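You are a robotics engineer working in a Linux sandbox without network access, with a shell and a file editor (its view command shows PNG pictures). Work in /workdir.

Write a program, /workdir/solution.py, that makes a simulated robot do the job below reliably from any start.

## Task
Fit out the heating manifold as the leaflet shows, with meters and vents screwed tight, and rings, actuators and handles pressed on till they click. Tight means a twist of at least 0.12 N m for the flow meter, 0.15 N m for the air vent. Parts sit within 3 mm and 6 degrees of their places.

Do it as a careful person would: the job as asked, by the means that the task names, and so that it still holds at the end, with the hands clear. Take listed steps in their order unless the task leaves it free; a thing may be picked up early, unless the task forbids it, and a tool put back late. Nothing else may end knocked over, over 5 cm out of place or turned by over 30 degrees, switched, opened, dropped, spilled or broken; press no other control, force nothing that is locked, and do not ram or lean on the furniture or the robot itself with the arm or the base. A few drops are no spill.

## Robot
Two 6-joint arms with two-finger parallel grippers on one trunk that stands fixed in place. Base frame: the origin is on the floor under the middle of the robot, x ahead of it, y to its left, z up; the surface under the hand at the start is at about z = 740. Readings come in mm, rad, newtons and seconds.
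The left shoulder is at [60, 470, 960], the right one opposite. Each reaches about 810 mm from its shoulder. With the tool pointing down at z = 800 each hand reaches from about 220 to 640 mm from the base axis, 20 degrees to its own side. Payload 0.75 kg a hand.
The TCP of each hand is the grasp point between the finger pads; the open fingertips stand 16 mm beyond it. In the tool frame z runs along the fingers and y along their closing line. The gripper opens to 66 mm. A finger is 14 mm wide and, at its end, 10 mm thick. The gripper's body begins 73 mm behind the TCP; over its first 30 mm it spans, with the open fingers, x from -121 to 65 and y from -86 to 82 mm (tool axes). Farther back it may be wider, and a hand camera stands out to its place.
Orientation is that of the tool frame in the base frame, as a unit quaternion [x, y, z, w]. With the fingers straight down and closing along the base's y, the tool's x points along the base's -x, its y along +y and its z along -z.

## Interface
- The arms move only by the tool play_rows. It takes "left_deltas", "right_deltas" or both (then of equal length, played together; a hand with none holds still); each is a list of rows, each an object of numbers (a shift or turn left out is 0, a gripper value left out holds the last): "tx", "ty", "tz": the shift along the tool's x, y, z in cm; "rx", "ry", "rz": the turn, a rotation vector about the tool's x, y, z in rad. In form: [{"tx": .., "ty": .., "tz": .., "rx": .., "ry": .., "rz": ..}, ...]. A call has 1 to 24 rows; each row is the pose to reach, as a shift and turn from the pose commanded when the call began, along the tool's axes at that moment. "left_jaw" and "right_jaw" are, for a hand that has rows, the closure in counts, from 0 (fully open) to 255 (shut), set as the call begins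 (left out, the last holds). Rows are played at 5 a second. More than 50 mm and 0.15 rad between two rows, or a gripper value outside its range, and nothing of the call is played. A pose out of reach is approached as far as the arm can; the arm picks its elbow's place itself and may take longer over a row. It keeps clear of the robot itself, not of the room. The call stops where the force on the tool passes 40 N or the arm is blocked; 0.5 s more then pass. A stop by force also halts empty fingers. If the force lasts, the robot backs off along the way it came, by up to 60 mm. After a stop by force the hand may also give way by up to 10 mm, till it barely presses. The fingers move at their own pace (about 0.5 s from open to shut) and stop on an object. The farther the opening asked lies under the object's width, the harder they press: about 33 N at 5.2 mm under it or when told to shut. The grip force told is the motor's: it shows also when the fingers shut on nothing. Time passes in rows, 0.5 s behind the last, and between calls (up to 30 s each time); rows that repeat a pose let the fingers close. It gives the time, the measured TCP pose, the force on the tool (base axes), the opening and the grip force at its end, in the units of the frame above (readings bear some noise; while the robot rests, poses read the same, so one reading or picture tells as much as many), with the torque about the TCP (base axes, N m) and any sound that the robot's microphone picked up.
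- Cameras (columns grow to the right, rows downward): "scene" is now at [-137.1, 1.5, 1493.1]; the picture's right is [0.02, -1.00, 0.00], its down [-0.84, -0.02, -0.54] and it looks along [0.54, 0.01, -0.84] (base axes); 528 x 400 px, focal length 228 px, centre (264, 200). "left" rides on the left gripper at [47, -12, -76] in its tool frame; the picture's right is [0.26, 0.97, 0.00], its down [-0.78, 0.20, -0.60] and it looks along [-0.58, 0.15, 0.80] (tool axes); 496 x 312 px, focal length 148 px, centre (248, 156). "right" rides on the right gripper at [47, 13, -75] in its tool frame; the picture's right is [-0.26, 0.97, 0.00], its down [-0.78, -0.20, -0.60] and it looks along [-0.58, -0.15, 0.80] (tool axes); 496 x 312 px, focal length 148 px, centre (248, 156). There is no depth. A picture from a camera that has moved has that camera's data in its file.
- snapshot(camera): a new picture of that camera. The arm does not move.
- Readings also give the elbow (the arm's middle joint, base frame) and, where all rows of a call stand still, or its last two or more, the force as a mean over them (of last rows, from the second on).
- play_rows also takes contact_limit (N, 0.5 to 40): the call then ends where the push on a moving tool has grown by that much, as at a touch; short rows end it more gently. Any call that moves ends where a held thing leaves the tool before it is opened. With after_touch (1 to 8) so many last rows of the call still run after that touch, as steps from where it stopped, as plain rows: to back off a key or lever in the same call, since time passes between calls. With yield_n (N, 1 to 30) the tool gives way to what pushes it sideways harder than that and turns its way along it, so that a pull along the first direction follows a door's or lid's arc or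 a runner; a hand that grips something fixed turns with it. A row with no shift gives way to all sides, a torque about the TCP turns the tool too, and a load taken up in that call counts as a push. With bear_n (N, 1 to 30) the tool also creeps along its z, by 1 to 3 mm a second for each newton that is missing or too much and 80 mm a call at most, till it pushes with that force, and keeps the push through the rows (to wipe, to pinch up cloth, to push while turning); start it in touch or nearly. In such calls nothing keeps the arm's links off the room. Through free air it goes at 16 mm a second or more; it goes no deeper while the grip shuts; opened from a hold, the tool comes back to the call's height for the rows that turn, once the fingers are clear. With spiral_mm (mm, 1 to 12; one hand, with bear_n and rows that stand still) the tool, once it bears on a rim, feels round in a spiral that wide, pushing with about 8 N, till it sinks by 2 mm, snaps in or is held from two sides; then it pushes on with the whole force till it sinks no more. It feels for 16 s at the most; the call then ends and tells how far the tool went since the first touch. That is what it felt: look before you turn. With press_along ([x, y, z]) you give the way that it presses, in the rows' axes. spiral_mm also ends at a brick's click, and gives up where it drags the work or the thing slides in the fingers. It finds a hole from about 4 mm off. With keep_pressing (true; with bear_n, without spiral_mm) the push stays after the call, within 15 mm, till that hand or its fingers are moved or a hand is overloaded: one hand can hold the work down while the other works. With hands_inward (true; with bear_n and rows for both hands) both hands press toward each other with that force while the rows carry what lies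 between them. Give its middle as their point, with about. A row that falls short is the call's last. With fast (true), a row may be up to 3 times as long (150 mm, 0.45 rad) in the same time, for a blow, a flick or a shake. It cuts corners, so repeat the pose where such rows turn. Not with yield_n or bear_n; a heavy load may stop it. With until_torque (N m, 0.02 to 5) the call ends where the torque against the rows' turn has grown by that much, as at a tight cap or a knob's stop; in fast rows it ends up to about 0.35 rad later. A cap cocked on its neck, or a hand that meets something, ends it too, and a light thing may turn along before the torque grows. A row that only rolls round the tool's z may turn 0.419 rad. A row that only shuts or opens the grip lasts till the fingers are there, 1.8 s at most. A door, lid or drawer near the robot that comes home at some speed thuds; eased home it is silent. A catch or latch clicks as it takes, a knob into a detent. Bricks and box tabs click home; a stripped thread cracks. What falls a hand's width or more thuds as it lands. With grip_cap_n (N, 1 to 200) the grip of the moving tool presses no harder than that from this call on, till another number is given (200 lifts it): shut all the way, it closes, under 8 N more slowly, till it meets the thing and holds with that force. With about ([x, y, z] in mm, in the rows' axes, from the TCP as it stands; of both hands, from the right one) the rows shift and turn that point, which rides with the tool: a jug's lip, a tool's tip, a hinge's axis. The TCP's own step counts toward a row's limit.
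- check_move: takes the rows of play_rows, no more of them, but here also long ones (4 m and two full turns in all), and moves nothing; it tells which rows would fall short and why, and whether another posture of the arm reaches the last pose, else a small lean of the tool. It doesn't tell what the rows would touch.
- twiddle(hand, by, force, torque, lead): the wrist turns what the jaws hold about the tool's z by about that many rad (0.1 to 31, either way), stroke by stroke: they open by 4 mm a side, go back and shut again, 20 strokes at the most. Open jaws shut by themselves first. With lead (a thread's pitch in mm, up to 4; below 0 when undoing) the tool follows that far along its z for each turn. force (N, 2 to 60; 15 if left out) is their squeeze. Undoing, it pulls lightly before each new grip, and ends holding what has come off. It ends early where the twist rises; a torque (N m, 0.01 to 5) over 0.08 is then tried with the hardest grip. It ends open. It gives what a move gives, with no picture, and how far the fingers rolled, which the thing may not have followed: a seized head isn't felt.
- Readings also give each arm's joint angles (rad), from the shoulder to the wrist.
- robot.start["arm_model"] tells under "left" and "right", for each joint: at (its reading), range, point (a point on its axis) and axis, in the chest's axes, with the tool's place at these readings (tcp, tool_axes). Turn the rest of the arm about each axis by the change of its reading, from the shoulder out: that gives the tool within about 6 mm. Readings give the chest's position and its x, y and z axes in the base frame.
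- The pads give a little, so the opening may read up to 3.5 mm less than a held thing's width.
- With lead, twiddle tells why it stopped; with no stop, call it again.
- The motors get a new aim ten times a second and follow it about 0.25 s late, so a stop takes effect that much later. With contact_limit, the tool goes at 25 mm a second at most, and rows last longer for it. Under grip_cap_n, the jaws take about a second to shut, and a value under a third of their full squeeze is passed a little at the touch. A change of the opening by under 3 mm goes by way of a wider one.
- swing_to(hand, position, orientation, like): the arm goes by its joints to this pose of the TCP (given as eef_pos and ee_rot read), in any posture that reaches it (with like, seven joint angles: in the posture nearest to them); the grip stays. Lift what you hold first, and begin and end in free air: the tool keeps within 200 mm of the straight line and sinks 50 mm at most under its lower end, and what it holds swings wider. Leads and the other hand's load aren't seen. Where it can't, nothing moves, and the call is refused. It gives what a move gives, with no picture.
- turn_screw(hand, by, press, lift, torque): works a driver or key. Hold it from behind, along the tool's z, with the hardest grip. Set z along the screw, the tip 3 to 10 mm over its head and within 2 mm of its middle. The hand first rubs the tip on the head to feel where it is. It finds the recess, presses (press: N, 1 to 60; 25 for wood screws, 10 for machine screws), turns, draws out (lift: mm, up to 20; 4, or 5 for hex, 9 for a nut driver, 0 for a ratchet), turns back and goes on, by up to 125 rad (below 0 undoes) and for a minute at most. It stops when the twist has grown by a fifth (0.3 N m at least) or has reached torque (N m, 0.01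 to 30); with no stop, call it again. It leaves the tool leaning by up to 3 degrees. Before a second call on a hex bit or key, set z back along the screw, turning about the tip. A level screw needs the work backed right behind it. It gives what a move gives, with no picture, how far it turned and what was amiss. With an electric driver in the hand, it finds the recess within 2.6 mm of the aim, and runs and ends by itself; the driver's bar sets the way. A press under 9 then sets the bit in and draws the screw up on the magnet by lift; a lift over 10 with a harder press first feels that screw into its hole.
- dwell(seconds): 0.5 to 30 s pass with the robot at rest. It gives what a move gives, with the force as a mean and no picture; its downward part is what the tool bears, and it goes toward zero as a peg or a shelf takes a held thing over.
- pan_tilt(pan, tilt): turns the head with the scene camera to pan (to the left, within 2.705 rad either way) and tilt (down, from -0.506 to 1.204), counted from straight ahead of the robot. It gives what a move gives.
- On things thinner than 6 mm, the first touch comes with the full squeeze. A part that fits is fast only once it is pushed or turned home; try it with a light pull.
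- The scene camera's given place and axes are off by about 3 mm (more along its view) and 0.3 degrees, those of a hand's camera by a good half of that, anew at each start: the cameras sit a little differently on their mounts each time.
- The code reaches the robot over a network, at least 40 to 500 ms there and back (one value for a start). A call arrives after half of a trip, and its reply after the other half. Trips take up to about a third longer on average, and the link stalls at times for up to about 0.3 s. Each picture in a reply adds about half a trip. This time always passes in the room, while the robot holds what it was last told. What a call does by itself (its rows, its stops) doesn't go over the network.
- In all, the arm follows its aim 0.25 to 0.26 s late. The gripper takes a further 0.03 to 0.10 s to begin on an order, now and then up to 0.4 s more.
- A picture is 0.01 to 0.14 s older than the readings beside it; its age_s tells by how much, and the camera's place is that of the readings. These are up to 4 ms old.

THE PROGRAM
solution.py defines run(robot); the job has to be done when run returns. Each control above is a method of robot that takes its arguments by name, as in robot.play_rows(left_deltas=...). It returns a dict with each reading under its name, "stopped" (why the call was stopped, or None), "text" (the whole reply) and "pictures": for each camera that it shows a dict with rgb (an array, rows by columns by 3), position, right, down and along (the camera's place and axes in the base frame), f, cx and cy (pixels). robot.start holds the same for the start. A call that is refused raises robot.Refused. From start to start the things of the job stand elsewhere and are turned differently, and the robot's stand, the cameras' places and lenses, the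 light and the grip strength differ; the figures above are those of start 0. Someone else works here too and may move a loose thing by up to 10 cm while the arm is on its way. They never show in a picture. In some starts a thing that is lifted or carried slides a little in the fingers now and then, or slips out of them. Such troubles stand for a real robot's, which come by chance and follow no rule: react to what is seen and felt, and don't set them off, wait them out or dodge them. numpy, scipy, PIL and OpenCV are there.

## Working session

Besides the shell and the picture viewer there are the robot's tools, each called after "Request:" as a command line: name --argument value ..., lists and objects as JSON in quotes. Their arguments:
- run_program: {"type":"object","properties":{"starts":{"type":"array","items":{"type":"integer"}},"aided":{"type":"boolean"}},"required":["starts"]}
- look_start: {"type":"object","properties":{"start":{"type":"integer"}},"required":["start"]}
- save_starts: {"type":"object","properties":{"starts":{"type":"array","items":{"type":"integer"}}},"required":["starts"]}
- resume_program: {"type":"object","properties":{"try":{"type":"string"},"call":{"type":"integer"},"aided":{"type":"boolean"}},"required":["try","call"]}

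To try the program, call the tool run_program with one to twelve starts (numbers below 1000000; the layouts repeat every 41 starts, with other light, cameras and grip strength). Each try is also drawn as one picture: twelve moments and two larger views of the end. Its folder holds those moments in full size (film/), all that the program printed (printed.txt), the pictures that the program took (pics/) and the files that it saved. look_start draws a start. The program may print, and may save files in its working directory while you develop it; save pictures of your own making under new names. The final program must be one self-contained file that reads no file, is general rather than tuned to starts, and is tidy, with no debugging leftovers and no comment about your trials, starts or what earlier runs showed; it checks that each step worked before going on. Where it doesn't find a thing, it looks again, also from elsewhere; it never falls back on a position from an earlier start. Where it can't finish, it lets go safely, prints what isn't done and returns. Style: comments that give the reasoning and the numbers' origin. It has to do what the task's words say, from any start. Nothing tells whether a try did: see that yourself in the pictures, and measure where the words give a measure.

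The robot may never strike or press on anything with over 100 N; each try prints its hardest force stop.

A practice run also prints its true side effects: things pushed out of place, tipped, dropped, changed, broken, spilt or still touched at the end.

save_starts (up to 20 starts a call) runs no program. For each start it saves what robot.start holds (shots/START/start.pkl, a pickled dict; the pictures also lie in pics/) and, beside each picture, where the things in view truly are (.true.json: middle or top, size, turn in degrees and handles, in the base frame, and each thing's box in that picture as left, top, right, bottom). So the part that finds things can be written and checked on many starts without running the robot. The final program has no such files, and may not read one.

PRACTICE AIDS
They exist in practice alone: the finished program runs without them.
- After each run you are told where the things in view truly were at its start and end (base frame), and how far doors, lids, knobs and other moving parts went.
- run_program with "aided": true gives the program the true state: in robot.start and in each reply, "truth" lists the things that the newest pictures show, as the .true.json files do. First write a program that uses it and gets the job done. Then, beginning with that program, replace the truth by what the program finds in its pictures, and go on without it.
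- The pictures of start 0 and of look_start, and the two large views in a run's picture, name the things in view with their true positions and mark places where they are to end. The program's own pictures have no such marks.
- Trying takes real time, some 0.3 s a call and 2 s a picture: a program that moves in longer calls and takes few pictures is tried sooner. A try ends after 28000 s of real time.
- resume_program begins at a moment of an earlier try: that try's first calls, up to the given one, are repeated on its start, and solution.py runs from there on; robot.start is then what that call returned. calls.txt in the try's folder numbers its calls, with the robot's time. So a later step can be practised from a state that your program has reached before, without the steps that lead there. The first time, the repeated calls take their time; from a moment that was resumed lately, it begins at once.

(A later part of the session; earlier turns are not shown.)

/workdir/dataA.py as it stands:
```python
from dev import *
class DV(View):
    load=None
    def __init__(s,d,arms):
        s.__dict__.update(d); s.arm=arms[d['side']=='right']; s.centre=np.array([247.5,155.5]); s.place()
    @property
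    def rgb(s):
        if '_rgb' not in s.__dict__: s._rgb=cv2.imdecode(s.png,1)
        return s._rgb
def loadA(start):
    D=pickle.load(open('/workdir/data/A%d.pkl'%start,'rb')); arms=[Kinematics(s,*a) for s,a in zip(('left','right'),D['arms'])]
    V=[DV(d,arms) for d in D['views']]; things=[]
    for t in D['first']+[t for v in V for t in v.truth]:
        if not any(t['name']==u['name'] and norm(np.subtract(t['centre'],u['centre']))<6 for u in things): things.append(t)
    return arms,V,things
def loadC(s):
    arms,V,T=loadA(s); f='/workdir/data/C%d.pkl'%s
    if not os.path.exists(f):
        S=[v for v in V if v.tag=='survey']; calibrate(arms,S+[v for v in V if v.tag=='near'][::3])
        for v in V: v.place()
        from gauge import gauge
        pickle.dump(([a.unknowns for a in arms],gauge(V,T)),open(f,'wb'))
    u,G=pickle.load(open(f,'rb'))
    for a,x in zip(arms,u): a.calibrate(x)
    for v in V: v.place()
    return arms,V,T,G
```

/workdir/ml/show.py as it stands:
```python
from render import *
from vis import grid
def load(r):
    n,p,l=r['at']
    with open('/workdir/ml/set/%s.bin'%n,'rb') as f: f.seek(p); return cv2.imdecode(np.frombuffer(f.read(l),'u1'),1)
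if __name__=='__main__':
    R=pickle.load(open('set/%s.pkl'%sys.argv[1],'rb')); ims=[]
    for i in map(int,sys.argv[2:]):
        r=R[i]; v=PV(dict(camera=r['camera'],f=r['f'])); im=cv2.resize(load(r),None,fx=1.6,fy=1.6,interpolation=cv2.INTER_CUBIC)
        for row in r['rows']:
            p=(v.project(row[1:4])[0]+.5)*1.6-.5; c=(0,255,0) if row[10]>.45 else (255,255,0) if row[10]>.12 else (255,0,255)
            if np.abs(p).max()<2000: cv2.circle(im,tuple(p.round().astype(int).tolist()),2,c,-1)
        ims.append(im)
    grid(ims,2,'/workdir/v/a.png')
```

```bash
cd /workdir; cat dev.py; cat gauge.py; cat tplan.py; cat vis.py | head -60; cat ml/d1.log
```

```text
import sys; sys.path.insert(0,'/workdir/src')
import pickle,time,os
from c_calib import *
np.set_printoptions(linewidth=220,suppress=True,precision=2)
def log(*a):
    with open('log.txt','a') as f: print(*a,file=f)
def extra(r): return ' '.join(l for l in r['text'].split('\n') if not l.startswith(('left_','right_','left j','right j','clock','chest','head','truth')))[:400]
class Rec:
    """logs calls"""
    def __init__(s,robot): s._r=robot; s.start=robot.start; s.Refused=robot.Refused; s.n=0; s.truth=robot.start.get('truth'); s.last=robot.start
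    def __getattr__(s,k):
        f=getattr(s._r,k)
        def g(**kw):
            r=f(**kw); s.n+=1
            if 'truth' in r: s.truth=r['truth']
            if 'clock' in r: s.last=r
            with open('calls.log','a') as fl:
                o={a:(len(b) if a.endswith('deltas') else b) for a,b in kw.items() if a not in('position','orientation','like')}
                print(s.n,r.get('clock'),k,o,*((r['left_width'],r['right_width'],r['left_eef_pos'],r['right_eef_pos'],r['left_ft_force'],r['right_ft_force'],extra(r)) if 'clock' in r else ()),file=fl)
            return r
        return g
def park(arm):
    arm.swing(arm.joints(pointing_down([330,-500*arm.sign,1060])))
def survey_poses(arm,n,seed=0,z=(940,1000)):
    rng=np.random.default_rng(seed); out=[]
    while len(out)<n:
        p=np.array([rng.uniform(300,600),rng.uniform(-450,100) if arm.sign>0 else rng.uniform(-50,400),rng.uniform(*z)])
        az=np.arctan2(p[1]-arm.shoulder[1],p[0]-60); t=rng.uniform(0,.45); a=rng.uniform(0,2*np.pi)
        T=pointing_down(p,az+rng.uniform(-2.3,2.3),(t*np.cos(a),t*np.sin(a)))
        if arm.reaches(T): out.append(T)
    q=arm.joints(np.array(out)); return q[np.argsort(q[:,5])]
def startup(robot,n=16,dwell=True):
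    arms=[Arm(robot,'left'),Arm(robot,'right')]; V=[]
    park(arms[1])
    for a in arms:
        for q in survey_poses(a,n):
            a.swing(q)
            if dwell: a.read(robot.dwell(seconds=0.5))
            V.append(a.look())
        park(a)
    t=time.time(); log('calib',calibrate(arms,V),time.time()-t,[a.unknowns/CALIBRATION_SPREAD for a in arms])
    return arms,V
def vdict(v,**k): return dict(rgb=v.rgb,camera=v.camera,tool=v.tool,f=v.f,side=v.arm.side,opening=v.opening,q=v.q,**k)
class PV(View):
    load=None
    def __init__(s,d): s.__dict__.update(d); s.eye=s.camera[:3,3]; s.centre=np.array([247.5,155.5])
def save_cal(arms,name='cal.pkl'): pickle.dump([(a.shoulder,a.mount,a.unknowns) for a in arms],open(name,'wb'))
def load_cal(robot,name):
    arms=[]
    for side,(sh,m,u) in zip(('left','right'),pickle.load(open(name,'rb'))):
        a=Arm.__new__(Arm); Kinematics.__init__(a,side,sh,m); a.calibrate(u); a.robot,a.side,a.jaw,a.load,a.clicked=robot,side,0,None,False; a.read(robot.start); a.forget_command(); arms.append(a)
    return arms

def _swing(self,q):
    self.command=q-self.sag(q)+STICTION*np.tanh((q-self.q)/0.01); self.command_known=False; self.restate_command()
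Arm.swing=_swing
from vis import *
def tri(eyes,rays):
    P=np.eye(3)-rays[:,:,None]*rays[:,None,:]; w=np.ones(len(eyes))
    for _ in range(8):
        A=(P*w[:,None,None]).sum(0); p=np.linalg.solve(A,((P@eyes[...,None])*w[:,None,None]).sum(0))[:,0]
        e=norm((P@(p-eyes)[...,None])[...,0]); w=1/(1+(e/1.)**2)
    return p,e
def colour_centre(V,c,kind):
    E,R=[],[]
    for v in V:
        if norm(v.eye-c)>330 or not visible(v,c+np.array([[25,25,0],[-25,25,0],[25,-25,0],[-25,-25,0]])): continue
        w=virtual(v,c,32,96); r,g,b=np.moveaxis(w.rgb.astype('f')+1,2,0)
        m=((r>2.2*g)&(r>2.2*b)&(r>50)) if kind=='red' else ((r>2.6*b)&(g>2.2*b)&(g>.62*r)&(r>60))
        cs,_=cv2.findContours(m.astype('u1'),cv2.RETR_EXTERNAL,cv2.CHAIN_APPROX_NONE)
        if not cs: continue
        h=cv2.convexHull(max(cs,key=cv2.contourArea)); M=cv2.moments(h)
        if M['m00']<600: continue
        E.append(v.eye); R.append(w.rays(np.array([M['m10'],M['m01']])/M['m00']))
    if len(E)<3: return None
    p,e=tri(np.array(E),np.array(R)); return p,len(E),np.median(e)
def rigid(a,b):
    a0,b0=a.mean(0),b.mean(0); A,B=a-a0,b-b0; th=np.arctan2((A[:,0]*B[:,1]-A[:,1]*B[:,0]).sum(),(A[:,:2]*B[:,:2]).sum())
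    R=turn([0,0,th]); t=b0-R@a0; t[2]=0; return pose(t,R)
def gauge(V,truth,verbose=False):
    a,b=[],[]
    for t in truth:
        k={'lock ring':'red','inlet cap':'yellow'}.get(t['name'])
        if k:
            c=np.array(t['centre']); r=colour_centre(V,c,k)
            if r:
                if verbose: print(t['name'],c,r[0]-c,r[1:])
                if r[2]<1.2: a.append(c); b.append(r[0])
    a,b=np.array(a),np.array(b); G=rigid(a,b)
    if verbose: print(apply(G,a)-b)
    return G
if __name__=='__main__':
    D=pickle.load(open('runs/007_start0/views.pkl','rb')); V=[PV(d) for d in D]; seen={}
    for v in D:
        for t in v.get('truth') or []: seen[t['name'],tuple(t['centre'])]=t
    G=gauge(V,list(seen.values()),True); print(G, rotvec(G[:3,:3])/DEG, apply(G,[[452,-360,801]])); pickle.dump((G,list(seen.values())),open('G0.pkl','wb'))
"""offline: plans for every layout from the truth"""
import os; os.environ['OMP_NUM_THREADS']=os.environ['OPENBLAS_NUM_THREADS']='1'
from dev import *
import g_plan,f_scene,json,glob
from g_plan import *
f_scene.Eyes=lambda:None
NAMES=['flow meter','lock ring','valve insert','valve actuator','air vent','dial thermometer','blue wing handle','red wing handle','inlet cap']
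FIX=pickle.load(open('/workdir/data/fixes.pkl','rb'))
def scene_of(T,rng,fx={}):
    sc=Scene(); b=[t for t in T if t['name']=='manifold kit board'][0]['centre']; sc.board.state=np.array([b[0]-.5,b[1],0]); sc.manifold.state=np.array([b[0]-.5,b[1]-437,-np.pi/2]); sc.table_edge=b[0]-202
    for t in T:
        c=np.array(t['centre'],float)
        if t['name'] in NAMES:
            k=NAMES.index(t['name']); w=heading(np.array(t['yaw']*DEG)); a=turn(w*t['tilt']*DEG*rng.choice([-1,1]))@EZ
            if k not in(6,7) and 8<t['tilt']<172:
                # unknown azimuth: take the one with most room, leaning away from the board's edge
                l=c[:2]-b[:2]; e=np.abs(l)-BOARD_HALF; j=e.argmax()
                a=heading(np.array(rng.uniform(0,7))) if abs(e[j])>22 else np.eye(3)[j]*np.sign(l[j]) if t['tilt']<52 else np.eye(3)[1-j]*rng.choice([-1,1]); a=a*np.sin(t['tilt']*DEG)+EZ*np.cos(t['tilt']*DEG)
            if tuple(t['centre']) in fx:
                P=fx[tuple(t['centre'])][0]
                if k not in(6,7) or t['tilt']<80: a,w=P[:3,2],P[:3,1]
                elif a@P[:3,2]<0: a=-a
            s=Sighting(k,c,a,w,.5,.01)
        elif 'pack' in t['name']: s=Sighting(PACK,c)
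        elif t['name']=='manifold leaflet':
            a=t['yaw']*DEG; e,bb=heading(np.array(a)),heading(np.array(a+np.pi/2)); s=Sighting(CORNER,c*[1,1,0]-e*210-bb*96.5+740*EZ,e)
        else: continue
        s.seen=3; sc.things.append(Thing(s,sc))
    return sc
def truth(s):
    D=pickle.load(open('/workdir/data/A%d.pkl'%s,'rb')); T=[]
    for t in D['first']+[t for v in D['views'] for t in v['truth']]:
        if not any(t['name']==u['name'] and norm(np.subtract(t['centre'],u['centre']))<6 for u in T): T.append(t)
    return [Kinematics(s,*a) for s,a in zip(('left','right'),D['arms'])],T
IMS=[]
def why(P,sc,th,tag):
    H=Heights(sc.solids(without=th)); g=P.grasps[th.kind]; F=frames_of(th.kind,th.pose); T=(F[:,None]@g.tools).reshape(-1,4,4); W=np.tile(g.widths,len(F))
    m=(-T[:,2,2]>np.cos(58*DEG))&(np.abs(T[:,2,1])<.45); r=np.any([a.reaches(T) for a in P.arms],0)&m; b=H.gap(apply(T,BODY),3)>6; f=H.gap(finger_points(T,W),0)>1.2
    c=(th.middle[:2]-H.CORNER).astype(int); im=np.clip((H.plans[0][c[0]-75:c[0]+75,c[1]-75:c[1]+75]/10-740)*3+40,0,255).astype('u1'); im=cv2.cvtColor(cv2.resize(im,(300,300),interpolation=0),cv2.COLOR_GRAY2RGB)
    for sol in apply(th.pose,th.kind.solids): cv2.polylines(im,[cv2.convexHull(np.round((sol[:,:2]-th.middle[:2]+75)[:,::-1]*2).astype('i'))],True,(255,0,255),1)
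    im=im[::-1,::-1].copy(); cv2.putText(im,tag,(2,12),0,.45,(0,255,255),1); IMS.append(im)
    return 'lean %d reach %d body %d fingers %d reach+body %d reach+fingers %d all %d take %.1f'%(m.sum(),r.sum(),(m&b).sum(),(m&f).sum(),(r&b).sum(),(r&f).sum(),(r&b&f).sum(),P.options(H,th.kind,th.pose)[0].min())
if __name__=='__main__':
    P=None
    for s in map(int,sys.argv[1:]):
        arms,T=truth(s); sc=scene_of(T,np.random.default_rng(s),FIX[s]); t0=time.process_time()
        if P is None: P=Planner(sc,arms); print({k.name:len(g.costs) for k,g in P.grasps.items()},time.process_time()-t0)
        P.scene,P.arms=sc,arms; o=[]
        for seat in sc.seats:
            for n in range(4):
                if not sc.parts(seat.kind): o.append('none'); break
                ths=[last] if n else sorted(sc.parts(seat.kind),key=lambda t:t.middle[1])
                for th in ths:
                    p=P.plan(th,seat)
                    if p: break
                if p is None: o.append('\n  FAIL %s %s tilt %.0f %s\n'%(seat.name,th.middle-sc.board.pose[:3,3],angle(th.axis,EZ)/DEG,why(P,sc,th,str(s)))); sc.forget(th); break
                g=P.grasps[seat.kind].tools[p.grasp]; tag='%s%s%d:%.1f'%(seat.kind.name[-6:-2],p.arm.name[0].upper() if hasattr(p.arm,'name') else 'R' if p.arm.sign>0 else 'L',round(angle(g[:3,2],-EZ)/DEG),p.cost); sc.forget(th)
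                if p.rest is None: o.append(tag+'.' if p.cost>2.5 else '.'); break
                o.append(tag+'>%d'%round(angle(p.rest[:3,2],EZ)/DEG) if p.cost>6.5 or angle(p.rest[:3,2],EZ)>.1 else '>'); q=Sighting(th.mark,p.rest[:3,3],p.rest[:3,2],p.rest[:3,1],.5,.01); q.seen=3; last=Thing(q,sc); sc.things.append(last)
            seat.filled=True
        print(s,sc.board.state[:2],'%.0fs'%(time.process_time()-t0),' '.join(o),flush=True)
    if IMS:
        from vis import grid; grid(IMS,5,'v/fail.png')
from dev import *
from PIL import Image, ImageDraw
def virtual(v,c,half=45,size=300,up=EZ):
    """a picture resampled about point c, upright, half mm to each side"""
    d=c-v.eye; r=norm(d); z=d/r; x=np.cross(z,up); x=unit(x) if norm(x)>.05 else unit(np.cross(z,EX)); y=np.cross(z,x)
    w=PV(dict(camera=pose(v.eye,np.array([x,y,z]).T),f=size/2/half*r)); w.centre=np.array([size/2-.5]*2)
    uv=np.moveaxis(np.indices((size,size)),0,-1)[...,::-1]
    px,dep=v.project(v.eye+w.rays(uv)*100)
    w.rgb=cv2.remap(v.rgb,px.astype('f'),None,cv2.INTER_CUBIC); return w
def grid(ims,cols,out):
    h,w=ims[0].shape[:2]; ims=list(ims)+[np.zeros_like(ims[0])]*(-len(ims)%cols)
    Image.fromarray(np.vstack([np.hstack(ims[i:i+cols]) for i in range(0,len(ims),cols)])).save(out)
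def visible(v,pts,margin=8):
    px,d=v.project(pts); px=px.round().astype(int)
    if (d<20).any() or (px<margin).any() or (px[:,0]>495-margin).any() or (px[:,1]>311-margin).any(): return False
    m=getattr(v,'dark',None)
    if m is None:
        m=cv2.morphologyEx((v.rgb.max(2)<50).astype('u1'),cv2.MORPH_OPEN,np.ones((11,11))); m=v.dark=cv2.dilate(m,np.ones((15,15)))
    return not m[px[:,1],px[:,0]].any()
def best_views(V,pts,n,side=0.5):
    c=pts.mean(0); W=[v for v in V if visible(v,pts)]
    sc=[norm(v.eye-c)*(v.project(c)[1]/norm(v.eye-c))**1.5*(1+side*abs(unit(v.eye-c)[2])*2) for v in W]
    return [W[i] for i in np.argsort(sc)[:n]]
def plane(v,o,ex,ey,xr,yr,ppm,step=10,lines=True,gamma=1.0):
    """picture rectified on the plane o + a ex + b ey; b grows upward"""
    a=np.arange(xr[0],xr[1],1/ppm); b=np.arange(yr[1],yr[0],-1/ppm)
    P=o+a[None,:,None]*ex+b[:,None,None]*ey
    im=cv2.remap(v.rgb,v.project(P)[0].astype('f'),None,cv2.INTER_CUBIC); im=(255*(im/255.)**gamma).astype('u1'); ov=im.copy()
    for k in range(-1000,1000,step):
        u=int(round((k-xr[0])*ppm)); w=int(round((yr[1]-k)*ppm))
        if 0<=u<im.shape[1]:
            if lines: cv2.line(ov,(u,0),(u,im.shape[0]),(0,255,255) if k else (255,0,255),1)
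        if 0<=w<im.shape[0]:
            if lines: cv2.line(ov,(0,w),(im.shape[1],w),(0,255,255) if k else (255,0,255),1)
    im=cv2.addWeighted(im,.6,ov,.4,0)
    for k in range(-1000,1000,step*(1 if step*ppm>30 else 2)):
        cv2.putText(im,str(k),(int((k-xr[0])*ppm)+1,10),0,.33,(255,0,255),1); cv2.putText(im,str(k),(0,int((yr[1]-k)*ppm)-1),0,.33,(255,0,255),1)
    return im
bash: line 139: setsid: command not found
```

```bash
cd /workdir; cat ml/gen.py; cat ml/common.py
```

```text
"""makes training pictures: real views with drawn parts added, and 3D labels"""
from render import *
import glob
SLEEVES=[('sl',x,y) for x in(36,-32) for y in(134,76.5,19)]+[('sm',104,-76),('sm',104,-139.5),('ss',36,-55),('ss',36,-129)]
def man_things(F,skip=()):
    """F: manifold frame (u,v,h). returns solids [(key,T,label)]"""
    out=[]
    for j,(vv,h) in enumerate(((-48,60),(48,80))):
        for key,u,name in [('vp' if j==0 else 'mp',u,'port') for u in(-50,0,50)]+[('ap',100,'port'),('we',-100,'well'),('st',-153,'stem')]:
            L=size(key)[0]; out.append((key,F@pose([u,vv,h+L/2]),None if (j,u) in skip else (K[name],apply(F,[[u,vv,h+L]])[0],(j,u))))
        out.append(('bar',F@frame([-32,vv,h],EX),None))
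        if (j,-194) not in skip: out.append((None,None,(K['inlet'],apply(F,[[-194,vv,h]])[0],(j,-194))))
        out.append((None,None,(K['plug'],apply(F,[[127,vv,h]])[0],None)))
    return out
def seats(j_u=None):
    S=[(0,(1,u),[u,48,136]) for u in(-50,0,50)]+[(1,(1,u),[u,48,128]) for u in(-50,0,50)]+[(2,(0,u),[u,-48,96]) for u in(-50,0,50)]+[(3,(0,u),[u,-48,112]) for u in(-50,0,50)]
    for k,u,h in((4,100,114),(5,-100,98),(6,-153,101),(8,-187,60)): S+=[(k+(j if k==6 else 0),(j,-194 if k==8 else u),[u,96*j-48,h+20*j]) for j in(0,1)]
    return S
def masks():
    f='/workdir/ml/masks.pkl'
    if os.path.exists(f): return pickle.load(open(f,'rb'))
    A={}
    for s in range(100,118):
        for v in loadC(s)[1]:
            if v.tag=='near':
                o=min((8,13.5,19,22,29.5,37.5,45,55,66),key=lambda o:abs(o-v.opening)); a=A.setdefault((v.side,o),[0,0]); a[0]=a[0]+(v.rgb.max(2)<75).astype('f'); a[1]+=1
    M={k:cv2.morphologyEx((a[0]/a[1]>.6).astype('u1'),cv2.MORPH_OPEN,np.ones((3,3)))>0 for k,a in A.items()}; pickle.dump(M,open(f,'wb')); return M
MASKS=masks()
def finger_depth(v):
    m=MASKS[min((k for k in MASKS if k[0]==v.side),key=lambda k:abs(k[1]-v.opening))]; D=np.full((312,496),np.inf,F32); C=inverse(v.tool)@v.camera
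    r=(grid_rays(v,(slice(0,312),slice(0,496)),1)[0].reshape(312,496,3)[m])@v.tool[:3,:3].astype(F32); d=np.full(len(r),95,F32); o=C[:3,3].astype(F32)
    for t in np.arange(110,10,-2.5):
        x,y,z=(o+F32(t)*r).T; d[(z<17)&(np.abs(x)<8+.36*(16-z))&(np.abs(y)>v.opening/2)&(np.abs(y)<v.opening/2+32)]=t
    D[m]=d; return D
def box_depth(v,T,half,rays):
    o=((v.eye-T[:3,3])@T[:3,:3]).astype(F32); d=rays@T[:3,:3].astype(F32); h=np.array(half,F32)
    with np.errstate(all='ignore'): a,b=(-h-o)/d,(h-o)/d
    t0=np.minimum(a,b).max(1); return np.where((np.maximum(a,b).min(1)>t0)&(t0>0),t0,np.inf).reshape(312,496)
def lab(k,c,T=None,known=True,site=None,w=1.,arrow=None):
    a=np.full(3,np.nan); l=np.full(3,np.nan)
    if T is not None and known:
        if k==1: l=T[:3,2]
        else: a=T[:3,2]
        if k in(6,7): l=T[:3,0]
    if arrow is not None: a=arrow
    return dict(k=k,c=np.array(c,float),a=a,l=l,site=site,w=w,own=None)
def part_pose(t,G,fix=None):
    k=K[t['name']]; c=apply(G,[t['centre']])[0]
    if t['tilt']<=1 or t['tilt']>=179:
        for z in(740,754):
            if abs(c[2]-LEN[k]/2-z)<.9: c[2]=z+LEN[k]/2
        return pose(c,G[:3,:3]@turn([0,0,t['yaw']*DEG])@turn([np.pi*(t['tilt']>90),0,0])),True
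    if fix is not None: return pose(c,fix),True
    return pose(c,G[:3,:3]@turn([0,0,t['yaw']*DEG])@turn([t['tilt']*DEG,0,0])),False
def static_scene(T,G,fixes={}):
    get=lambda n:[t for t in T if t['name']==n]; B=G@pose(np.array(get('manifold kit board')[0]['centre'])*[1,1,0]+[-.5,0,0])
    F=B@pose([0,-437,740],turn([0,0,-np.pi/2])); solids=[]; extra=[]
    for t in T:
        if t['name'] in K:
            P,known=part_pose(t,G,fixes.get(tuple(t['centre']))); solids.append((K[t['name']],P,lab(K[t['name']],P[:3,3],P,known)))
        elif 'pack' in t['name']: solids.append((None,None,lab(K['pack'],apply(G,[t['centre']])[0])))
        elif t['name']=='manifold leaflet':
            a=t['yaw']*DEG; e,b=heading(np.array(a)),heading(np.array(a+np.pi/2))
            for sg in(-1,1): solids.append((None,None,lab(K['corner'],apply(G,[np.array(t['centre'])*[1,1,0]+e*210*sg-b*96.5+740*EZ])[0],arrow=G[:3,:3]@e*-sg,w=.3)))
    for key,x,y in SLEEVES:
        L=size(key)[0]; solids.append((key,B@pose([x,y,754+L/2]),lab(K['sleeve'],apply(B,[[x,y,754+L]])[0])))
    for key,P,l in man_things(F): solids.append((key,P,l and lab(l[0],l[1],site=l[2])))
    return B,F,solids
def own_of_point(v,c,r):
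    px,d=v.project(c); rr=r*v.f/max(d,1)
    if d<5 or not(-rr<px[0]<495+rr and -rr<px[1]<311+rr): return None
    lo=np.maximum(px-rr,0).astype(int); hi=np.minimum(px+rr+1,[496,312]).astype(int); w=(slice(lo[1],hi[1]),slice(lo[0],hi[0]))
    return w,np.full((hi[1]-lo[1],hi[0]-lo[0]),norm(c-v.eye)-(12 if r<20 else 35),F32)
def scene_depth(v,B,solids):
    rays=grid_rays(v,(slice(0,312),slice(0,496)),1)[0]; D=np.minimum(finger_depth(v),box_depth(v,B@pose([0,0,747]),(132.5,170,7),rays)); L=[]
    for key,P,l in solids:
        o=depth_of(v,key,P) if key is not None and norm(P[:3,3]-v.eye)<650 else None
        if o: D[o[0]]=np.minimum(D[o[0]],o[1])
        if l:
            l=dict(l); l['own']=o if l['k']<9 else own_of_point(v,l['c'],{K['pack']:22,K['plug']:17,K['inlet']:16}.get(l['k'],9))
            if l['own'] and l['k'] in(K['plug'],K['inlet']): l['own']=(l['own'][0],l['own'][1]-15)
            if l['own']: L.append(l)
    return D,L
def finish(v,D,L,occupied=()):
    rows=[]
    for l in L:
        if l['site'] in occupied and l['k']>8: continue
        w,o=l['own']; m=np.isfinite(o)
        if m.sum()<4: continue
        vis=(D[w][m]>o[m]-2.5).mean(); px,d=v.project(l['c']); edge=min(px[0],495-px[0],px[1],311-px[1])*d/v.f if d>1 else -99
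        vis*=np.clip(.55+edge/25,0,1); rows.append([l['k'],*l['c'],*l['a'],*l['l'],vis,l['w']])
    return np.array(rows,F32).reshape(-1,12)
REST={0:(95,),1:(90,),2:(81,),3:(90,180),4:(85,89),5:(56,56,90,180),6:(90,90,180),7:(90,90,180),8:(90,180,180)}
def random_pose(k,rng):
    u=rng.random(); t=0 if u<.2 else rng.choice(REST[k])+rng.normal(0,3) if u<.65 else rng.uniform(0,55) if u<.82 else np.arccos(rng.uniform(-1,1))/DEG
    sp=rng.uniform(0,7) if k not in(6,7) or u>.75 else rng.normal(0,.05)
    return turn([0,0,rng.uniform(0,7)])@turn([t*DEG,0,0])@turn([0,0,sp])
def low_point(k,R):
    if k in(6,7): p=np.array([[x,y,z] for x,yy,zs in((7.5,6.5,(-10.5,6.5)),(-7.5,6.5,(-10.5,6.5)),(26,4,(-3.5,10.5)),(-26,4,(-3.5,10.5))) for y in(yy,-yy) for z in zs]); return (p@R[2]).min()
    p=np.array(PROF[k]); return ((p[:,1]-LEN[k]/2)*R[2,2]-p[:,0]*np.sqrt(max(1-R[2,2]**2,0))).min()
def axis_pts(k,P): return P[:3,3]+np.linspace(-1,1,5)[:,None]*(P[:3,0]*21 if k in(6,7) else P[:3,2]*max(LEN[k]/2-9,0))
RAD={0:10,1:14,2:11,3:19,4:14,5:17,6:8,7:8,8:18,'sl':13,'sm':12,'ss':8}
GRIPS={0:((13.8,(48,68)),(19,(24,34))),1:((29,(5,8)),),2:((22,(15,22)),),3:((38,(20,47)),),4:((30,(32,57)),),5:((37.5,(26,30)),(8.5,(6,14))),6:((13,(7,13)),(52,(10,15))),7:((13,(7,13)),(52,(10,15))),8:((37.5,(8,14)),)}
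def shadow(v,img,D,k,P,floor,light,rng):
    s=np.zeros((156,248),F32)
    for d,pw in zip(light.dirs[:2],(1,.6)):
        m=np.zeros((156,248),'u1')
        for c in axis_pts(k,P):
            q=c-d*(c[2]-floor)/d[2]; px,z=v.project(q+RAD[k]*heading(np.linspace(0,6.3,10)))
            if (z>10).all(): cv2.fillConvexPoly(m,np.clip(px/2,-999,999).astype('i'),1)
        s+=m*F32(pw)
    return s
def compose(v,D,L,B,F,solids,rng,hand=True,mount=True,count=7):
    img,white=prep(v); D=D.copy(); L=list(L); light=Light(rng,white); g=v.rgb[...,1].astype(F32); new=[]; occ=set()
    sharpness=np.abs(cv2.Laplacian(g,-1)).mean()/max(np.abs(cv2.Laplacian(cv2.GaussianBlur(g,(0,0),1.5),-1)).mean(),1e-3); blur=float(np.clip(1.35-.16*sharpness,.3,1.1))*rng.uniform(.8,1.2); sharp=rng.uniform(0,.9)*(blur<.7)
    taken=[(axis_pts(key,P) if key in LEN else P[None,:3,3],RAD[key]) for key,P,l in solids if key in RAD]; Fi,Bi=inverse(F),inverse(B)
    for _ in range(count*5):
        if len(new)>=count: break
        r=v.rays(rng.uniform([20,10],[476,300]))
        if r[2]>-.45: continue
        c=v.eye+r*(755-v.eye[2])/r[2]; m=apply(Fi,c[None])[0]; b=apply(Bi,c[None])[0]
        if norm(c-v.eye)>380 or not(-190<b[0]<200 and -330<b[1]<290) or (m[0]>-215 and abs(m[1])<105) or (b[0]>150 and b[1]<0): continue
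        k=rng.choice(9,p=np.array([1.2,1,1.4,.9,1.2,1.4,.9,.9,1.3])/10.2); R=random_pose(k,rng); floor=754 if abs(b[0])<138 and abs(b[1])<175 else 740; c[2]=floor-low_point(k,R); P=pose(c,R); a=axis_pts(k,P)
        if any(norm(a[:,None]-p[None]).min()<RAD[k]+r for p,r in taken): continue
        taken.append((a,RAD[k])); new.append((k,P,floor))
    if new:
        s=sum(shadow(v,img,D,k,P,f,light,rng) for k,P,f in new); s=cv2.resize(cv2.GaussianBlur(np.minimum(s,1.4),(0,0),rng.uniform(.6,2.2)),(496,312)); img*=(1-rng.uniform(.1,.38)*s)[...,None]
    if mount and rng.random()<.75:
        stage=rng.integers(1,26); S=seats()
        for i,(k,site,c) in enumerate(S):
            if i<stage and rng.random()<.93 and not(k==2 and stage>i+3):
                if k==1 and site not in occ: continue
                R=turn([0,-np.pi/2,0]) if k==8 else turn([0,0,rng.uniform(0,7)*(k not in(6,7))]); up=rng.uniform(0,7)*(rng.random()<.25); R=turn(rng.normal(0,.01+.01*up,3))@R
                new.append((k,F@pose(c+up*R[:,2],R),740)); occ.add(site)
    if hand:
        opts=[(k,w,s) for k in GRIPS for w,s in GRIPS[k] if abs(w-v.opening)<3.1]
        if opts and rng.random()<.93:
            k,w,s=opts[rng.integers(len(opts))]; phi=rng.normal(0,.1) if rng.random()<.4 else rng.uniform(-1.4,1.4) if rng.random()<.8 else rng.uniform(-3.14,3.14)
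            if k==5 and w<10: phi=np.pi+rng.uniform(-1.4,1.4)
            R=turn([rng.normal(0,.02),0,0])@turn([0,phi+np.pi,0])@turn([0,0,rng.uniform(0,7) if k not in(6,7) else np.pi/2*(w>40)]); P=v.tool@pose(np.array([rng.normal(0,2.5),0,rng.uniform(-3,13)])-R[:,2]*(rng.uniform(*s)-LEN[k]/2),R); new.append((k,P,740))
    new.sort(key=lambda n:-norm(n[1][:3,3]-v.eye)+30*(n[0]==1)*0); before=img.copy()
    for k,P,floor in new:
        o=draw(v,img,D,k,P,light,rng,blur,floor,sharp)
        if o: l=lab(k,P[:3,3],P); l['own']=o; l['w']=1.001; L.append(l)
    img+=(np.abs(img-before).max(2,keepdims=True)>.01)*rng.standard_normal(img.shape,F32)*F32(rng.uniform(.002,.015))
    return np.clip(img*255+.5,0,255).astype('u1'),finish(v,D,L,occ)
def record(v,rgb,rows,B):
    return dict(jpg=cv2.imencode('.jpg',rgb,[cv2.IMWRITE_JPEG_QUALITY,96,cv2.IMWRITE_JPEG_SAMPLING_FACTOR,cv2.IMWRITE_JPEG_SAMPLING_FACTOR_444])[1],camera=v.camera,f=v.f,rows=rows,board=B[:3,3])
def make(s,reps=3):
    arms,V,T,G=loadC(s); rng=np.random.default_rng(s); f='/workdir/data/X%d.pkl'%s; fixes={}
    if os.path.exists(f): G,fixes=pickle.load(open(f,'rb'))
    B,F,solids=static_scene(T,G,fixes); out=[]
    for v in V:
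        D,L=scene_depth(v,B,solids); out.append(record(v,v.rgb,finish(v,D,L),B))
        for r in range(reps if v.tag=='near' else 2): out.append(record(v,*compose(v,D,L,B,F,solids,rng),B))
        if v.tag=='near' and v.opening<56 and abs(v.opening-45)>2:
            for r in range(4): out.append(record(v,*compose(v,D,L,B,F,solids,rng,count=2*(r%2),mount=r%2),B))
        del v._rgb,v.soft
    store('S%d'%s,out)
def store(name,out):
    os.makedirs('/workdir/ml/set',exist_ok=True); pos=0
    with open('/workdir/ml/set/%s.bin'%name,'wb') as f:
        for r in out: j=r.pop('jpg').tobytes(); f.write(j); r['at']=(name,pos,len(j)); pos+=len(j)
    pickle.dump(out,open('/workdir/ml/set/%s.pkl'%name,'wb'))
if __name__=='__main__':
    for s in sys.argv[1:]: t=time.time(); make(int(s)); print(s,time.time()-t,flush=True)
import os; os.environ['OMP_NUM_THREADS']=os.environ['OPENBLAS_NUM_THREADS']='1'
from show import *
import net,glob,multiprocessing as mp
from collections import defaultdict
cv2.setNumThreads(1)
_g={}
def chart_image(rgb,cam,f,axes,dist,n):
    if n not in _g: a=np.arange(n,dtype=F32)-F32((n-1)/2); u,v=np.meshgrid(a,a); _g[n]=np.stack([u.ravel(),v.ravel(),np.ones(n*n,F32),(u*u+v*v).ravel()])
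    M=((cam[:3,:3].T@axes)[:,[0,1,2,2]]*[1/dist,1/dist,1,-1/(4*dist*dist)]).astype(F32); r=M@_g[n]; z=F32(f)/np.maximum(r[2],F32(.05))
    return cv2.remap(rgb,(r[0]*z+F32(247.5)).reshape(n,n),(r[1]*z+F32(155.5)).reshape(n,n),cv2.INTER_LINEAR)
_r=np.random.default_rng(5); LUTS=[(np.clip((np.arange(256)[:,None]/255)**np.exp(_r.normal(0,.1))*np.exp(_r.normal(0,.12)+_r.normal(0,.03,3)),0,1)*4-1.8).reshape(256,1,3).astype(F32) for _ in range(500)]
SATS=[(s*np.eye(3)+(1-s)/3).astype(F32) for s in np.exp(_r.normal(0,.13,50))]
def colour(im,rng,aug=True):
    if not aug: return im.astype(F32)*F32(4/255)-F32(1.8)
    u=rng.random(4)
    if u[0]<.1: im=cv2.GaussianBlur(im,(0,0),.5+6*u[0])
    x=cv2.LUT(im,LUTS[int(u[1]*500)]); return cv2.transform(x,SATS[int(u[3]*50)]) if u[2]<.4 else x
def ns(G):
    X=G/(np.linalg.norm(G)+1e-9); t=X.shape[0]>X.shape[1]; X=X.T if t else X
    for _ in range(5): A=X@X.T; X=3.4445*X+(-4.775*A+2.0315*A@A)@X
    return X.T if t else X
def views(buf,P0):
    a=np.frombuffer(buf,F32); o=0; out=[]
    for l in P0:
        out.append([])
        for p in l: out[-1].append(a[o:o+p.size].reshape(p.shape)); o+=p.size
    return out
def sets(val):
    R,Rv=[],[]
    for f in sorted(glob.glob('/workdir/ml/set/*.pkl')): (Rv if os.path.basename(f)[:-4] in val.split(',') else R).extend(pickle.load(open(f,'rb')))
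    return R,Rv
def args(**d):
    import argparse; ap=argparse.ArgumentParser(); ap.add_argument('out'); ap.add_argument('--init')
    for k,v in dict(dict(steps=2000,lr=2e-3,wd=.03,every=500,val='S116,S117',runw=1.,warm=150),**d).items(): ap.add_argument('--'+k,type=type(v),default=v)
    return ap.parse_args()
def fit(A,P0,make_step,report,tie=None):
    """make_step(rng) gives a function that adds one batch's gradient"""
    n=sum(p.size for l in P0 for p in l); print(n,'weights',flush=True); ctx=mp.get_context('fork'); pb=ctx.RawArray('f',n); gb=[ctx.RawArray('f',n) for _ in range(2)]; bar=ctx.Barrier(2); P=views(pb,P0); GG=[views(g,P0) for g in gb]
    for l,m in zip(P,P0):
        for p,q in zip(l,m): p[...]=q
    def worker(me):
        one=make_step(np.random.default_rng([me,int(time.time())])); S=defaultdict(float); t0=time.time(); mine=[(i,j) for i in range(len(P)) for j in range(len(P[i])) if i%2==me]
        M={k:np.zeros_like(P[k[0]][k[1]]) for k in mine}; V={k:np.zeros_like(M[k]) for k in mine}; flat=np.frombuffer(gb[me],F32)
        for step in range(1,A.steps+1):
            flat[:]=0; one(P,GG[me],S); bar.wait(); lr=A.lr*min(step/A.warm,1,(1-step/(A.steps+1))/.8+.003)
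            for i,j in mine:
                g=GG[0][i][j]+GG[1][i][j]; p=P[i][j]; m=M[i,j]; v=V[i,j]
                if not np.isfinite(g).all(): continue
                if tie: g=tie(i,j,g)
                if j!=1 and i<len(P)-1: m*=F32(.95); m+=g; p*=F32(1-lr*A.wd); p-=F32(lr*.2*np.sqrt(max(g.shape)))*ns(g+F32(.95)*m)
                else: m+=F32(.1)*(g-m); v+=F32(.005)*(g*g-v); p-=F32(lr*(1.5 if j==1 else .3))*m/(np.sqrt(v/F32(1-.995**step))+F32(1e-3))
                if tie and step%50==0: p[...]=tie(i,j,p)
            bar.wait()
            if me==0 and (step%A.every==0 or step==A.steps): print(step,int(time.time()-t0),report(P,S),flush=True); S.clear(); pickle.dump([[p.copy() for p in l] for l in P],open(A.out,'wb'))
    ctx.Process(target=worker,args=(1,),daemon=True).start(); worker(0)
```

```bash
cd /workdir/ml; nohup python det.py d1.pkl --steps 30000 > d1.log 2>&1 < /dev/null & 
sleep 20; cat /workdir/ml/d1.log; cd /workdir; cat ml/fine.py | head -60; cat dataA.py | tail -25; cat fixes.py
```

```text
17840 pictures
252601 weights
"""the net that corrects a guessed pose"""
from common import *
ZOOM=np.array([.76,1.6,1.5,.88,.8,1.15,1.02,1.02,1.25,1.3,1.5,1.5,1.0,1.0,1.3,.6,.7]); N=64; NK=17
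SPEC=((4,32,48,2,9),(2,56,64,2,9),(2,48,96,1,9),(4,144,192,2,1),(1,14,0,0,1)); NCOND=NK*3+4
CW=np.array([1.3,1,1.3,.9,1.2,1.4,1.,1.,1.3,.5,.9,1.,1.2,.5,.07,.04,.4])
def cross(a,b): return a[:,[1,2,0]]*b[:,[2,0,1]]-a[:,[2,0,1]]*b[:,[1,2,0]]
def dot(a,b): return (a*b).sum(1,keepdims=True)
def rot(a,r): t=np.sqrt(dot(r,r))+1e-9; k=r/t; return a*np.cos(t)+cross(k,a)*np.sin(t)+k*dot(k,a)*(1-np.cos(t))
def canon(k,eye,c,a,w,flip):
    """chart axes (n,3,3 columns), distance and condition"""
    z=unit(c-eye); rg=norm(c-eye); hd=((k==6)|(k==7))[:,None]
    a=np.where((k==1)[:,None]&(dot(a,z)>0),-a,a); y=np.where(hd,cross(z,w),-(a-z*dot(a,z))); y=unit(y+1e-6*cross(z,np.array([[.3,.5,.8]]))); y=np.where(dot(y,a)>0,-y,y); x=cross(y,z)*flip[:,None]
    w=np.where(dot(w,x)<0,-w,w); A=np.stack([x,y,z],2); la=np.einsum('ni,nij->nj',a,A); lw=np.einsum('ni,nij->nj',w,A)*hd
    cond=np.zeros((len(k),NCOND),F32); i=np.arange(len(k)); cond[i,k]=1; cond[i,NK+k]=la[:,1]; cond[i,2*NK+k]=la[:,2]; cond[:,-4]=la[:,0]; cond[:,-3]=lw[:,0]; cond[:,-2]=lw[:,2]; cond[:,-1]=100/rg-.6
    return A,rg*ZOOM[k],cond,la,lw
def weights(rows,rg):
    k=rows[:,0].astype(int); return CW[k]*(rows[:,10]>.35)*(rg<450)*np.where(rg>300,.25,1)*np.where((rg<125)&(k<9),3.5,1)*np.where(rows[:,11]>1.5,rows[:,11],1)*((k>8)|(rows[:,4]==rows[:,4])|(rows[:,7]==rows[:,7]))
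def samples(r,rgb,rng,n,aug=True,level=None):
    rows=r['rows'].astype(float); eye=r['camera'][:3,3]; d=rows[:,1:4]-eye; RG=norm(d); w=weights(rows,RG)
    if w.sum()==0: return []
    n=min(n,int(w.sum()*1.2)+2); i=rng.choice(len(w),n,p=w/w.sum()); k=rows[i,0].astype(int); c=rows[i,1:4]; a=rows[i,4:7]; l=rows[i,7:10]; rg=RG[i]; z=unit(d[i]); hd=(k==6)|(k==7)
    a=np.where((k==1)[:,None],l,a); a=np.where(((k>8)&(k<16))[:,None],EZ,a); a=np.where(((k==12)|(k==13))[:,None],r.get('bar',-EY),a); w=np.where(hd[:,None],l,EX)
    u=rng.random(n) if level is None else np.full(n,level); lv=(u>.5).astype(int)+(u>.82); land=(k>8)&(k<16)
    e=rng.normal(size=(n,3))*(np.array([1.1,2.6,4.5])[lv]/np.minimum(ZOOM[k],1.2))[:,None]; c0=eye+unit(c+e-eye)*(rg*np.exp(rng.normal(size=n)*np.array([.02,.05,.09])[lv]))[:,None]
    t=rng.normal(size=(n,3))*np.where(land,.03,np.array([.055,.17,.42])[lv])[:,None]; wild=(u>.93)&~land&(k<16); t[wild]=unit(t[wild])*rng.uniform(.5,3.14,(wild.sum(),1)); t=np.where((wild&hd)[:,None],w*rng.uniform(-3.14,3.14,(n,1))+.25*t/3,t); a0,w0=rot(a,t),rot(w,t)
    seen=np.ones(n); neg=np.flatnonzero(rng.random(n)<(.16 if level is None else 0))
    for j in neg:
        m=rng.random(); k[j]=kk=rng.integers(NK) if m<.8 else k[j]
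        if m>.4: zz=unit(np.r_[(rng.uniform([0,0],[496,312])-[247.5,155.5])/r['f'],1])@r['camera'][:3,:3].T if m<.8 else unit(z[j]+rng.normal(size=3)*22/rg[j]); c0[j]=eye+zz*(np.clip((eye[2]-rng.uniform(750,860))/max(-zz[2],.3),80,450) if m<.8 and m>.45 else rng.uniform(75,110) if m<.45 else rg[j])
        same=(rows[:,0]==kk)&(rows[:,10]>.05); zz=unit(c0[j]-eye); bad=same.any() and (norm(d[same]-(d[same]@zz)[:,None]*zz)<14/min(ZOOM[kk],1)).any()
        b=c0[j]-r['board']; seen[j]=-1 if bad or (kk>14 and not -520<b[1]<400) else 0; a0[j]=EZ if rng.random()<.5 or 8<kk<16 else unit(rng.normal(size=3)); w0[j]=unit(np.cross(a0[j],rng.normal(size=3)))
    A,dist,cond,la,lw=canon(k,eye,c0,a0,w0,rng.choice([-1,1],n)); loc=lambda v:np.einsum('ni,nij->nj',v,A); l=loc(z); ta,tw=loc(a),loc(w)
    ta=np.where((k==1)[:,None]&(dot(ta,la)<0),-ta,ta); tw=np.where(dot(tw,lw)<0,-tw,tw); T=np.zeros((n,13),F32); T[:,0]=seen; T[:,1:3]=2*dist[:,None]*l[:,:2]/np.maximum(1+l[:,2:],.01)/4; T[:,3]=np.log(rg/norm(c0-eye))*12; T[:,4:7]=(ta-la)*4; T[:,7:10]=(tw-lw)*4*hd[:,None]
    T[:,10]=k; T[:,11]=np.where(k>8,2,rows[i,11]!=float(F32(1.001))); T[:,12]=rg
    return [(colour(chart_image(rgb,r['camera'],r['f'],A[j],dist[j],N),rng,aug),cond[j],T[j]) for j in range(n) if seen[j]>=0]
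# outputs: 0 seen, 1:3 shift (4 px), 3 log range (1/12), 4:7 axis (1/4), 7:10 wing (1/4), 10:14 log spreads (shift, range, axis across, axis along)
GROUPS=((slice(1,3),.06,1.),(slice(3,4),.04,.8),(slice(4,6),.03,.8),(slice(6,7),.04,.6))
def loss(o,T,S):
    o=o.reshape(len(T),-1); g=np.zeros_like(o); seen=T[:,0]; p=1/(1+np.exp(-np.clip(o[:,0],-20,20))); g[:,0]=(p-seen)*np.where(seen>0,1,3)*3; k=T[:,10]; part=((k<9)|(k==16))*seen; e=o[:,:10]-T[:,:10]; E=[]
    S['fn']+=((p<.5)*seen).sum(); S['fp']+=((p>.5)*(1-seen)).sum(); S['pos']+=seen.sum(); S['neg']+=(1-seen).sum()+1e-9
    for j,(sl,fl,w) in enumerate(GROUPS):
        m=(seen if j<2 else part)*np.where(k>13,.4,1); d=np.sqrt((e[:,sl]**2).sum(1)+(fl*.5)**2); sg=np.exp(np.clip(o[:,10+j]-1.5,-6,2)); wt=m*w/(sg+fl)**.7; g[:,sl]=e[:,sl]*(wt/d)[:,None]; g[:,10+j]=m*np.clip(1-d/sg,-3,1)*.35; E.append(d)
        if j==2: d=np.sqrt((e[:,7:10]**2).sum(1)+.0004); g[:,7:10]=e[:,7:10]*(wt*((k==6)|(k==7))/d)[:,None]
    S.setdefault('E',[]).append(np.c_[T[:,10:13],E[0]*4/ZOOM[k.astype(int)],E[1]/12*100,E[2]/4*57,E[3]/4*57][seen>0])
    return g.reshape(len(T),1,1,-1)
def fmt(S):
    E=np.vstack(S['E']); o='fn %.3f fp %.3f'%(S['fn']/S['pos'],S['fp']/S['neg'])
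    for tag,m in(('R',E[:,1]==1),('S',(E[:,1]==0)&(E[:,2]>125)),('H',(E[:,1]<2)&(E[:,2]<125)),('M',(E[:,1]==2)&(E[:,0]<14))): o+=' |%s %.2f %.1f%%'%(tag,*np.median(E[m,3:5],0))+(' %.1f %.1f'%tuple(np.median(E[m,5:],0)) if tag!='M' else '')
    return o
def batch(b): return (np.stack([c[j] for c in b]) for j in range(3))
if __name__=='__main__':
    A=args(batch=64,every=1000); R,Rv=sets(A.val); pw=np.array([A.runw if r['at'][0][0]=='R' else 1. for r in R]); pw/=pw.sum(); rng=np.random.default_rng(0); val=[]
    for r in [Rv[i] for i in rng.integers(len(Rv),size=400)]: val+=[(np.round((c[0]+1.8)*255/4).astype('u1'),*c[1:]) for c in samples(r,load(r),rng,5,False,.6)]
    def make_step(rng):
        buf=[]; order=[]
        def one(P,G,S):
            for _ in range(A.batch//16):
                while len(buf)<500:
                    if not order: order.extend(rng.choice(len(R),2000,p=pw))
                    r=R[order.pop()]; buf.extend(samples(r,load(r),rng,12))
class DV(View):
    load=None
    def __init__(s,d,arms):
        s.__dict__.update(d); s.arm=arms[d['side']=='right']; s.centre=np.array([247.5,155.5]); s.place()
    @property
    def rgb(s):
        if '_rgb' not in s.__dict__: s._rgb=cv2.imdecode(s.png,1)
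        return s._rgb
def loadA(start):
    D=pickle.load(open('/workdir/data/A%d.pkl'%start,'rb')); arms=[Kinematics(s,*a) for s,a in zip(('left','right'),D['arms'])]
    V=[DV(d,arms) for d in D['views']]; things=[]
    for t in D['first']+[t for v in V for t in v.truth]:
        if not any(t['name']==u['name'] and norm(np.subtract(t['centre'],u['centre']))<6 for u in things): things.append(t)
    return arms,V,things
def loadC(s):
    arms,V,T=loadA(s); f='/workdir/data/C%d.pkl'%s
    if not os.path.exists(f):
        S=[v for v in V if v.tag=='survey']; calibrate(arms,S+[v for v in V if v.tag=='near'][::3])
        for v in V: v.place()
        from gauge import gauge
        pickle.dump(([a.unknowns for a in arms],gauge(V,T)),open(f,'wb'))
    u,G=pickle.load(open(f,'rb'))
    for a,x in zip(arms,u): a.calibrate(x)
    for v in V: v.place()
    return arms,V,T,G
"""axes of the tilted real parts, from the refiner over many views"""
import os; os.environ['OMP_NUM_THREADS']=os.environ['OPENBLAS_NUM_THREADS']='1'
from dataA import *
from vis import *
from f_scene import *
NAMES=['flow meter','lock ring','valve insert','valve actuator','air vent','dial thermometer','blue wing handle','red wing handle','inlet cap']
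def resolve(eyes,V,k,c,tilt,yaw):
    W=best_views(V,np.array([c+[8,8,0],c-[8,8,0]]),7,0); az=np.arange(0,360,45)*DEG; S=[]
    if k in(6,7): starts=[(turn(heading(np.array(yaw*DEG+np.pi/2*j))*tilt*DEG*sg)@EZ,turn(heading(np.array(yaw*DEG+np.pi/2*j))*tilt*DEG*sg)@heading(np.array(yaw*DEG))) for j in(0,1) for sg in(-1,1)]
    else: starts=[(heading(a)*np.sin(tilt*DEG)+EZ*np.cos(tilt*DEG),EY) for a in az]
    for v in W:
        r=eyes.refine(v,[Sighting(k,c,a,w) for a,w in starts],3); r=[s for s in r if s.seen>.5 and norm(np.cross(s.middle-c,unit(c-v.eye)))<5]
        if r: S.append(min(r,key=lambda s:s.blur))
    if not S: return None
    sc=Scene.__new__(Scene); t=Thing.__new__(Thing); t.mark=k; t.kind=KINDS[k]; t.sightings=S; t.wing=EY; t.fuse_axes()
    return t,S,W
if __name__=='__main__':
    eyes=Eyes(); ims=[]; out={}
    for s in range(100,126):
        arms,V,T,G=loadC(s); fx={}
        for t in T:
            if t['name'] in NAMES and 1<t['tilt']<179:
                k=NAMES.index(t['name']); c=apply(G,[t['centre']])[0]; r=resolve(eyes,V,k,c,t['tilt'],t['yaw'])
                if r is None: print(s,t['name'],'none'); continue
                th,S,W=r; tilt=t['tilt'] if k!=1 else min(t['tilt'],180-t['tilt'])
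                a=unit(th.axis*[1,1,0])*np.sin(tilt*DEG)+EZ*np.cos(tilt*DEG); w=th.wing if k in(6,7) else np.cross(EZ,a); P=tool_pose(c,a,w)
                errs=[min(angle(x.axis,a),angle(-x.axis,a) if k==1 else 9)/DEG for x in S]
                if t['tilt']>8: print(s,t['name'],t['tilt'],'got %.0f'%(angle(th.axis,EZ)/DEG),'errs',np.round(errs),'off',np.round([norm(np.cross(x.middle-c,unit(c-v.eye))) for x,v in zip(S,W)],1),flush=True)
                fx[tuple(t['centre'])]=(P,errs)
                if t['tilt']>8:
                    w=virtual(W[0],c,50,150,up=EX); im=w.rgb.copy()
                    for sol in apply(P,KINDS[k].solids): cv2.polylines(im,[cv2.convexHull(np.round(w.project(sol)[0]).astype('i'))],True,(255,0,255),1)
                    cv2.putText(im,'%d %d'%(s,t['tilt']),(2,12),0,.45,(0,255,255),1); ims.append(im)
        out[s]=fx
    pickle.dump(out,open('data/fixes.pkl','wb')); grid(ims,10,'v/odd.png')
```

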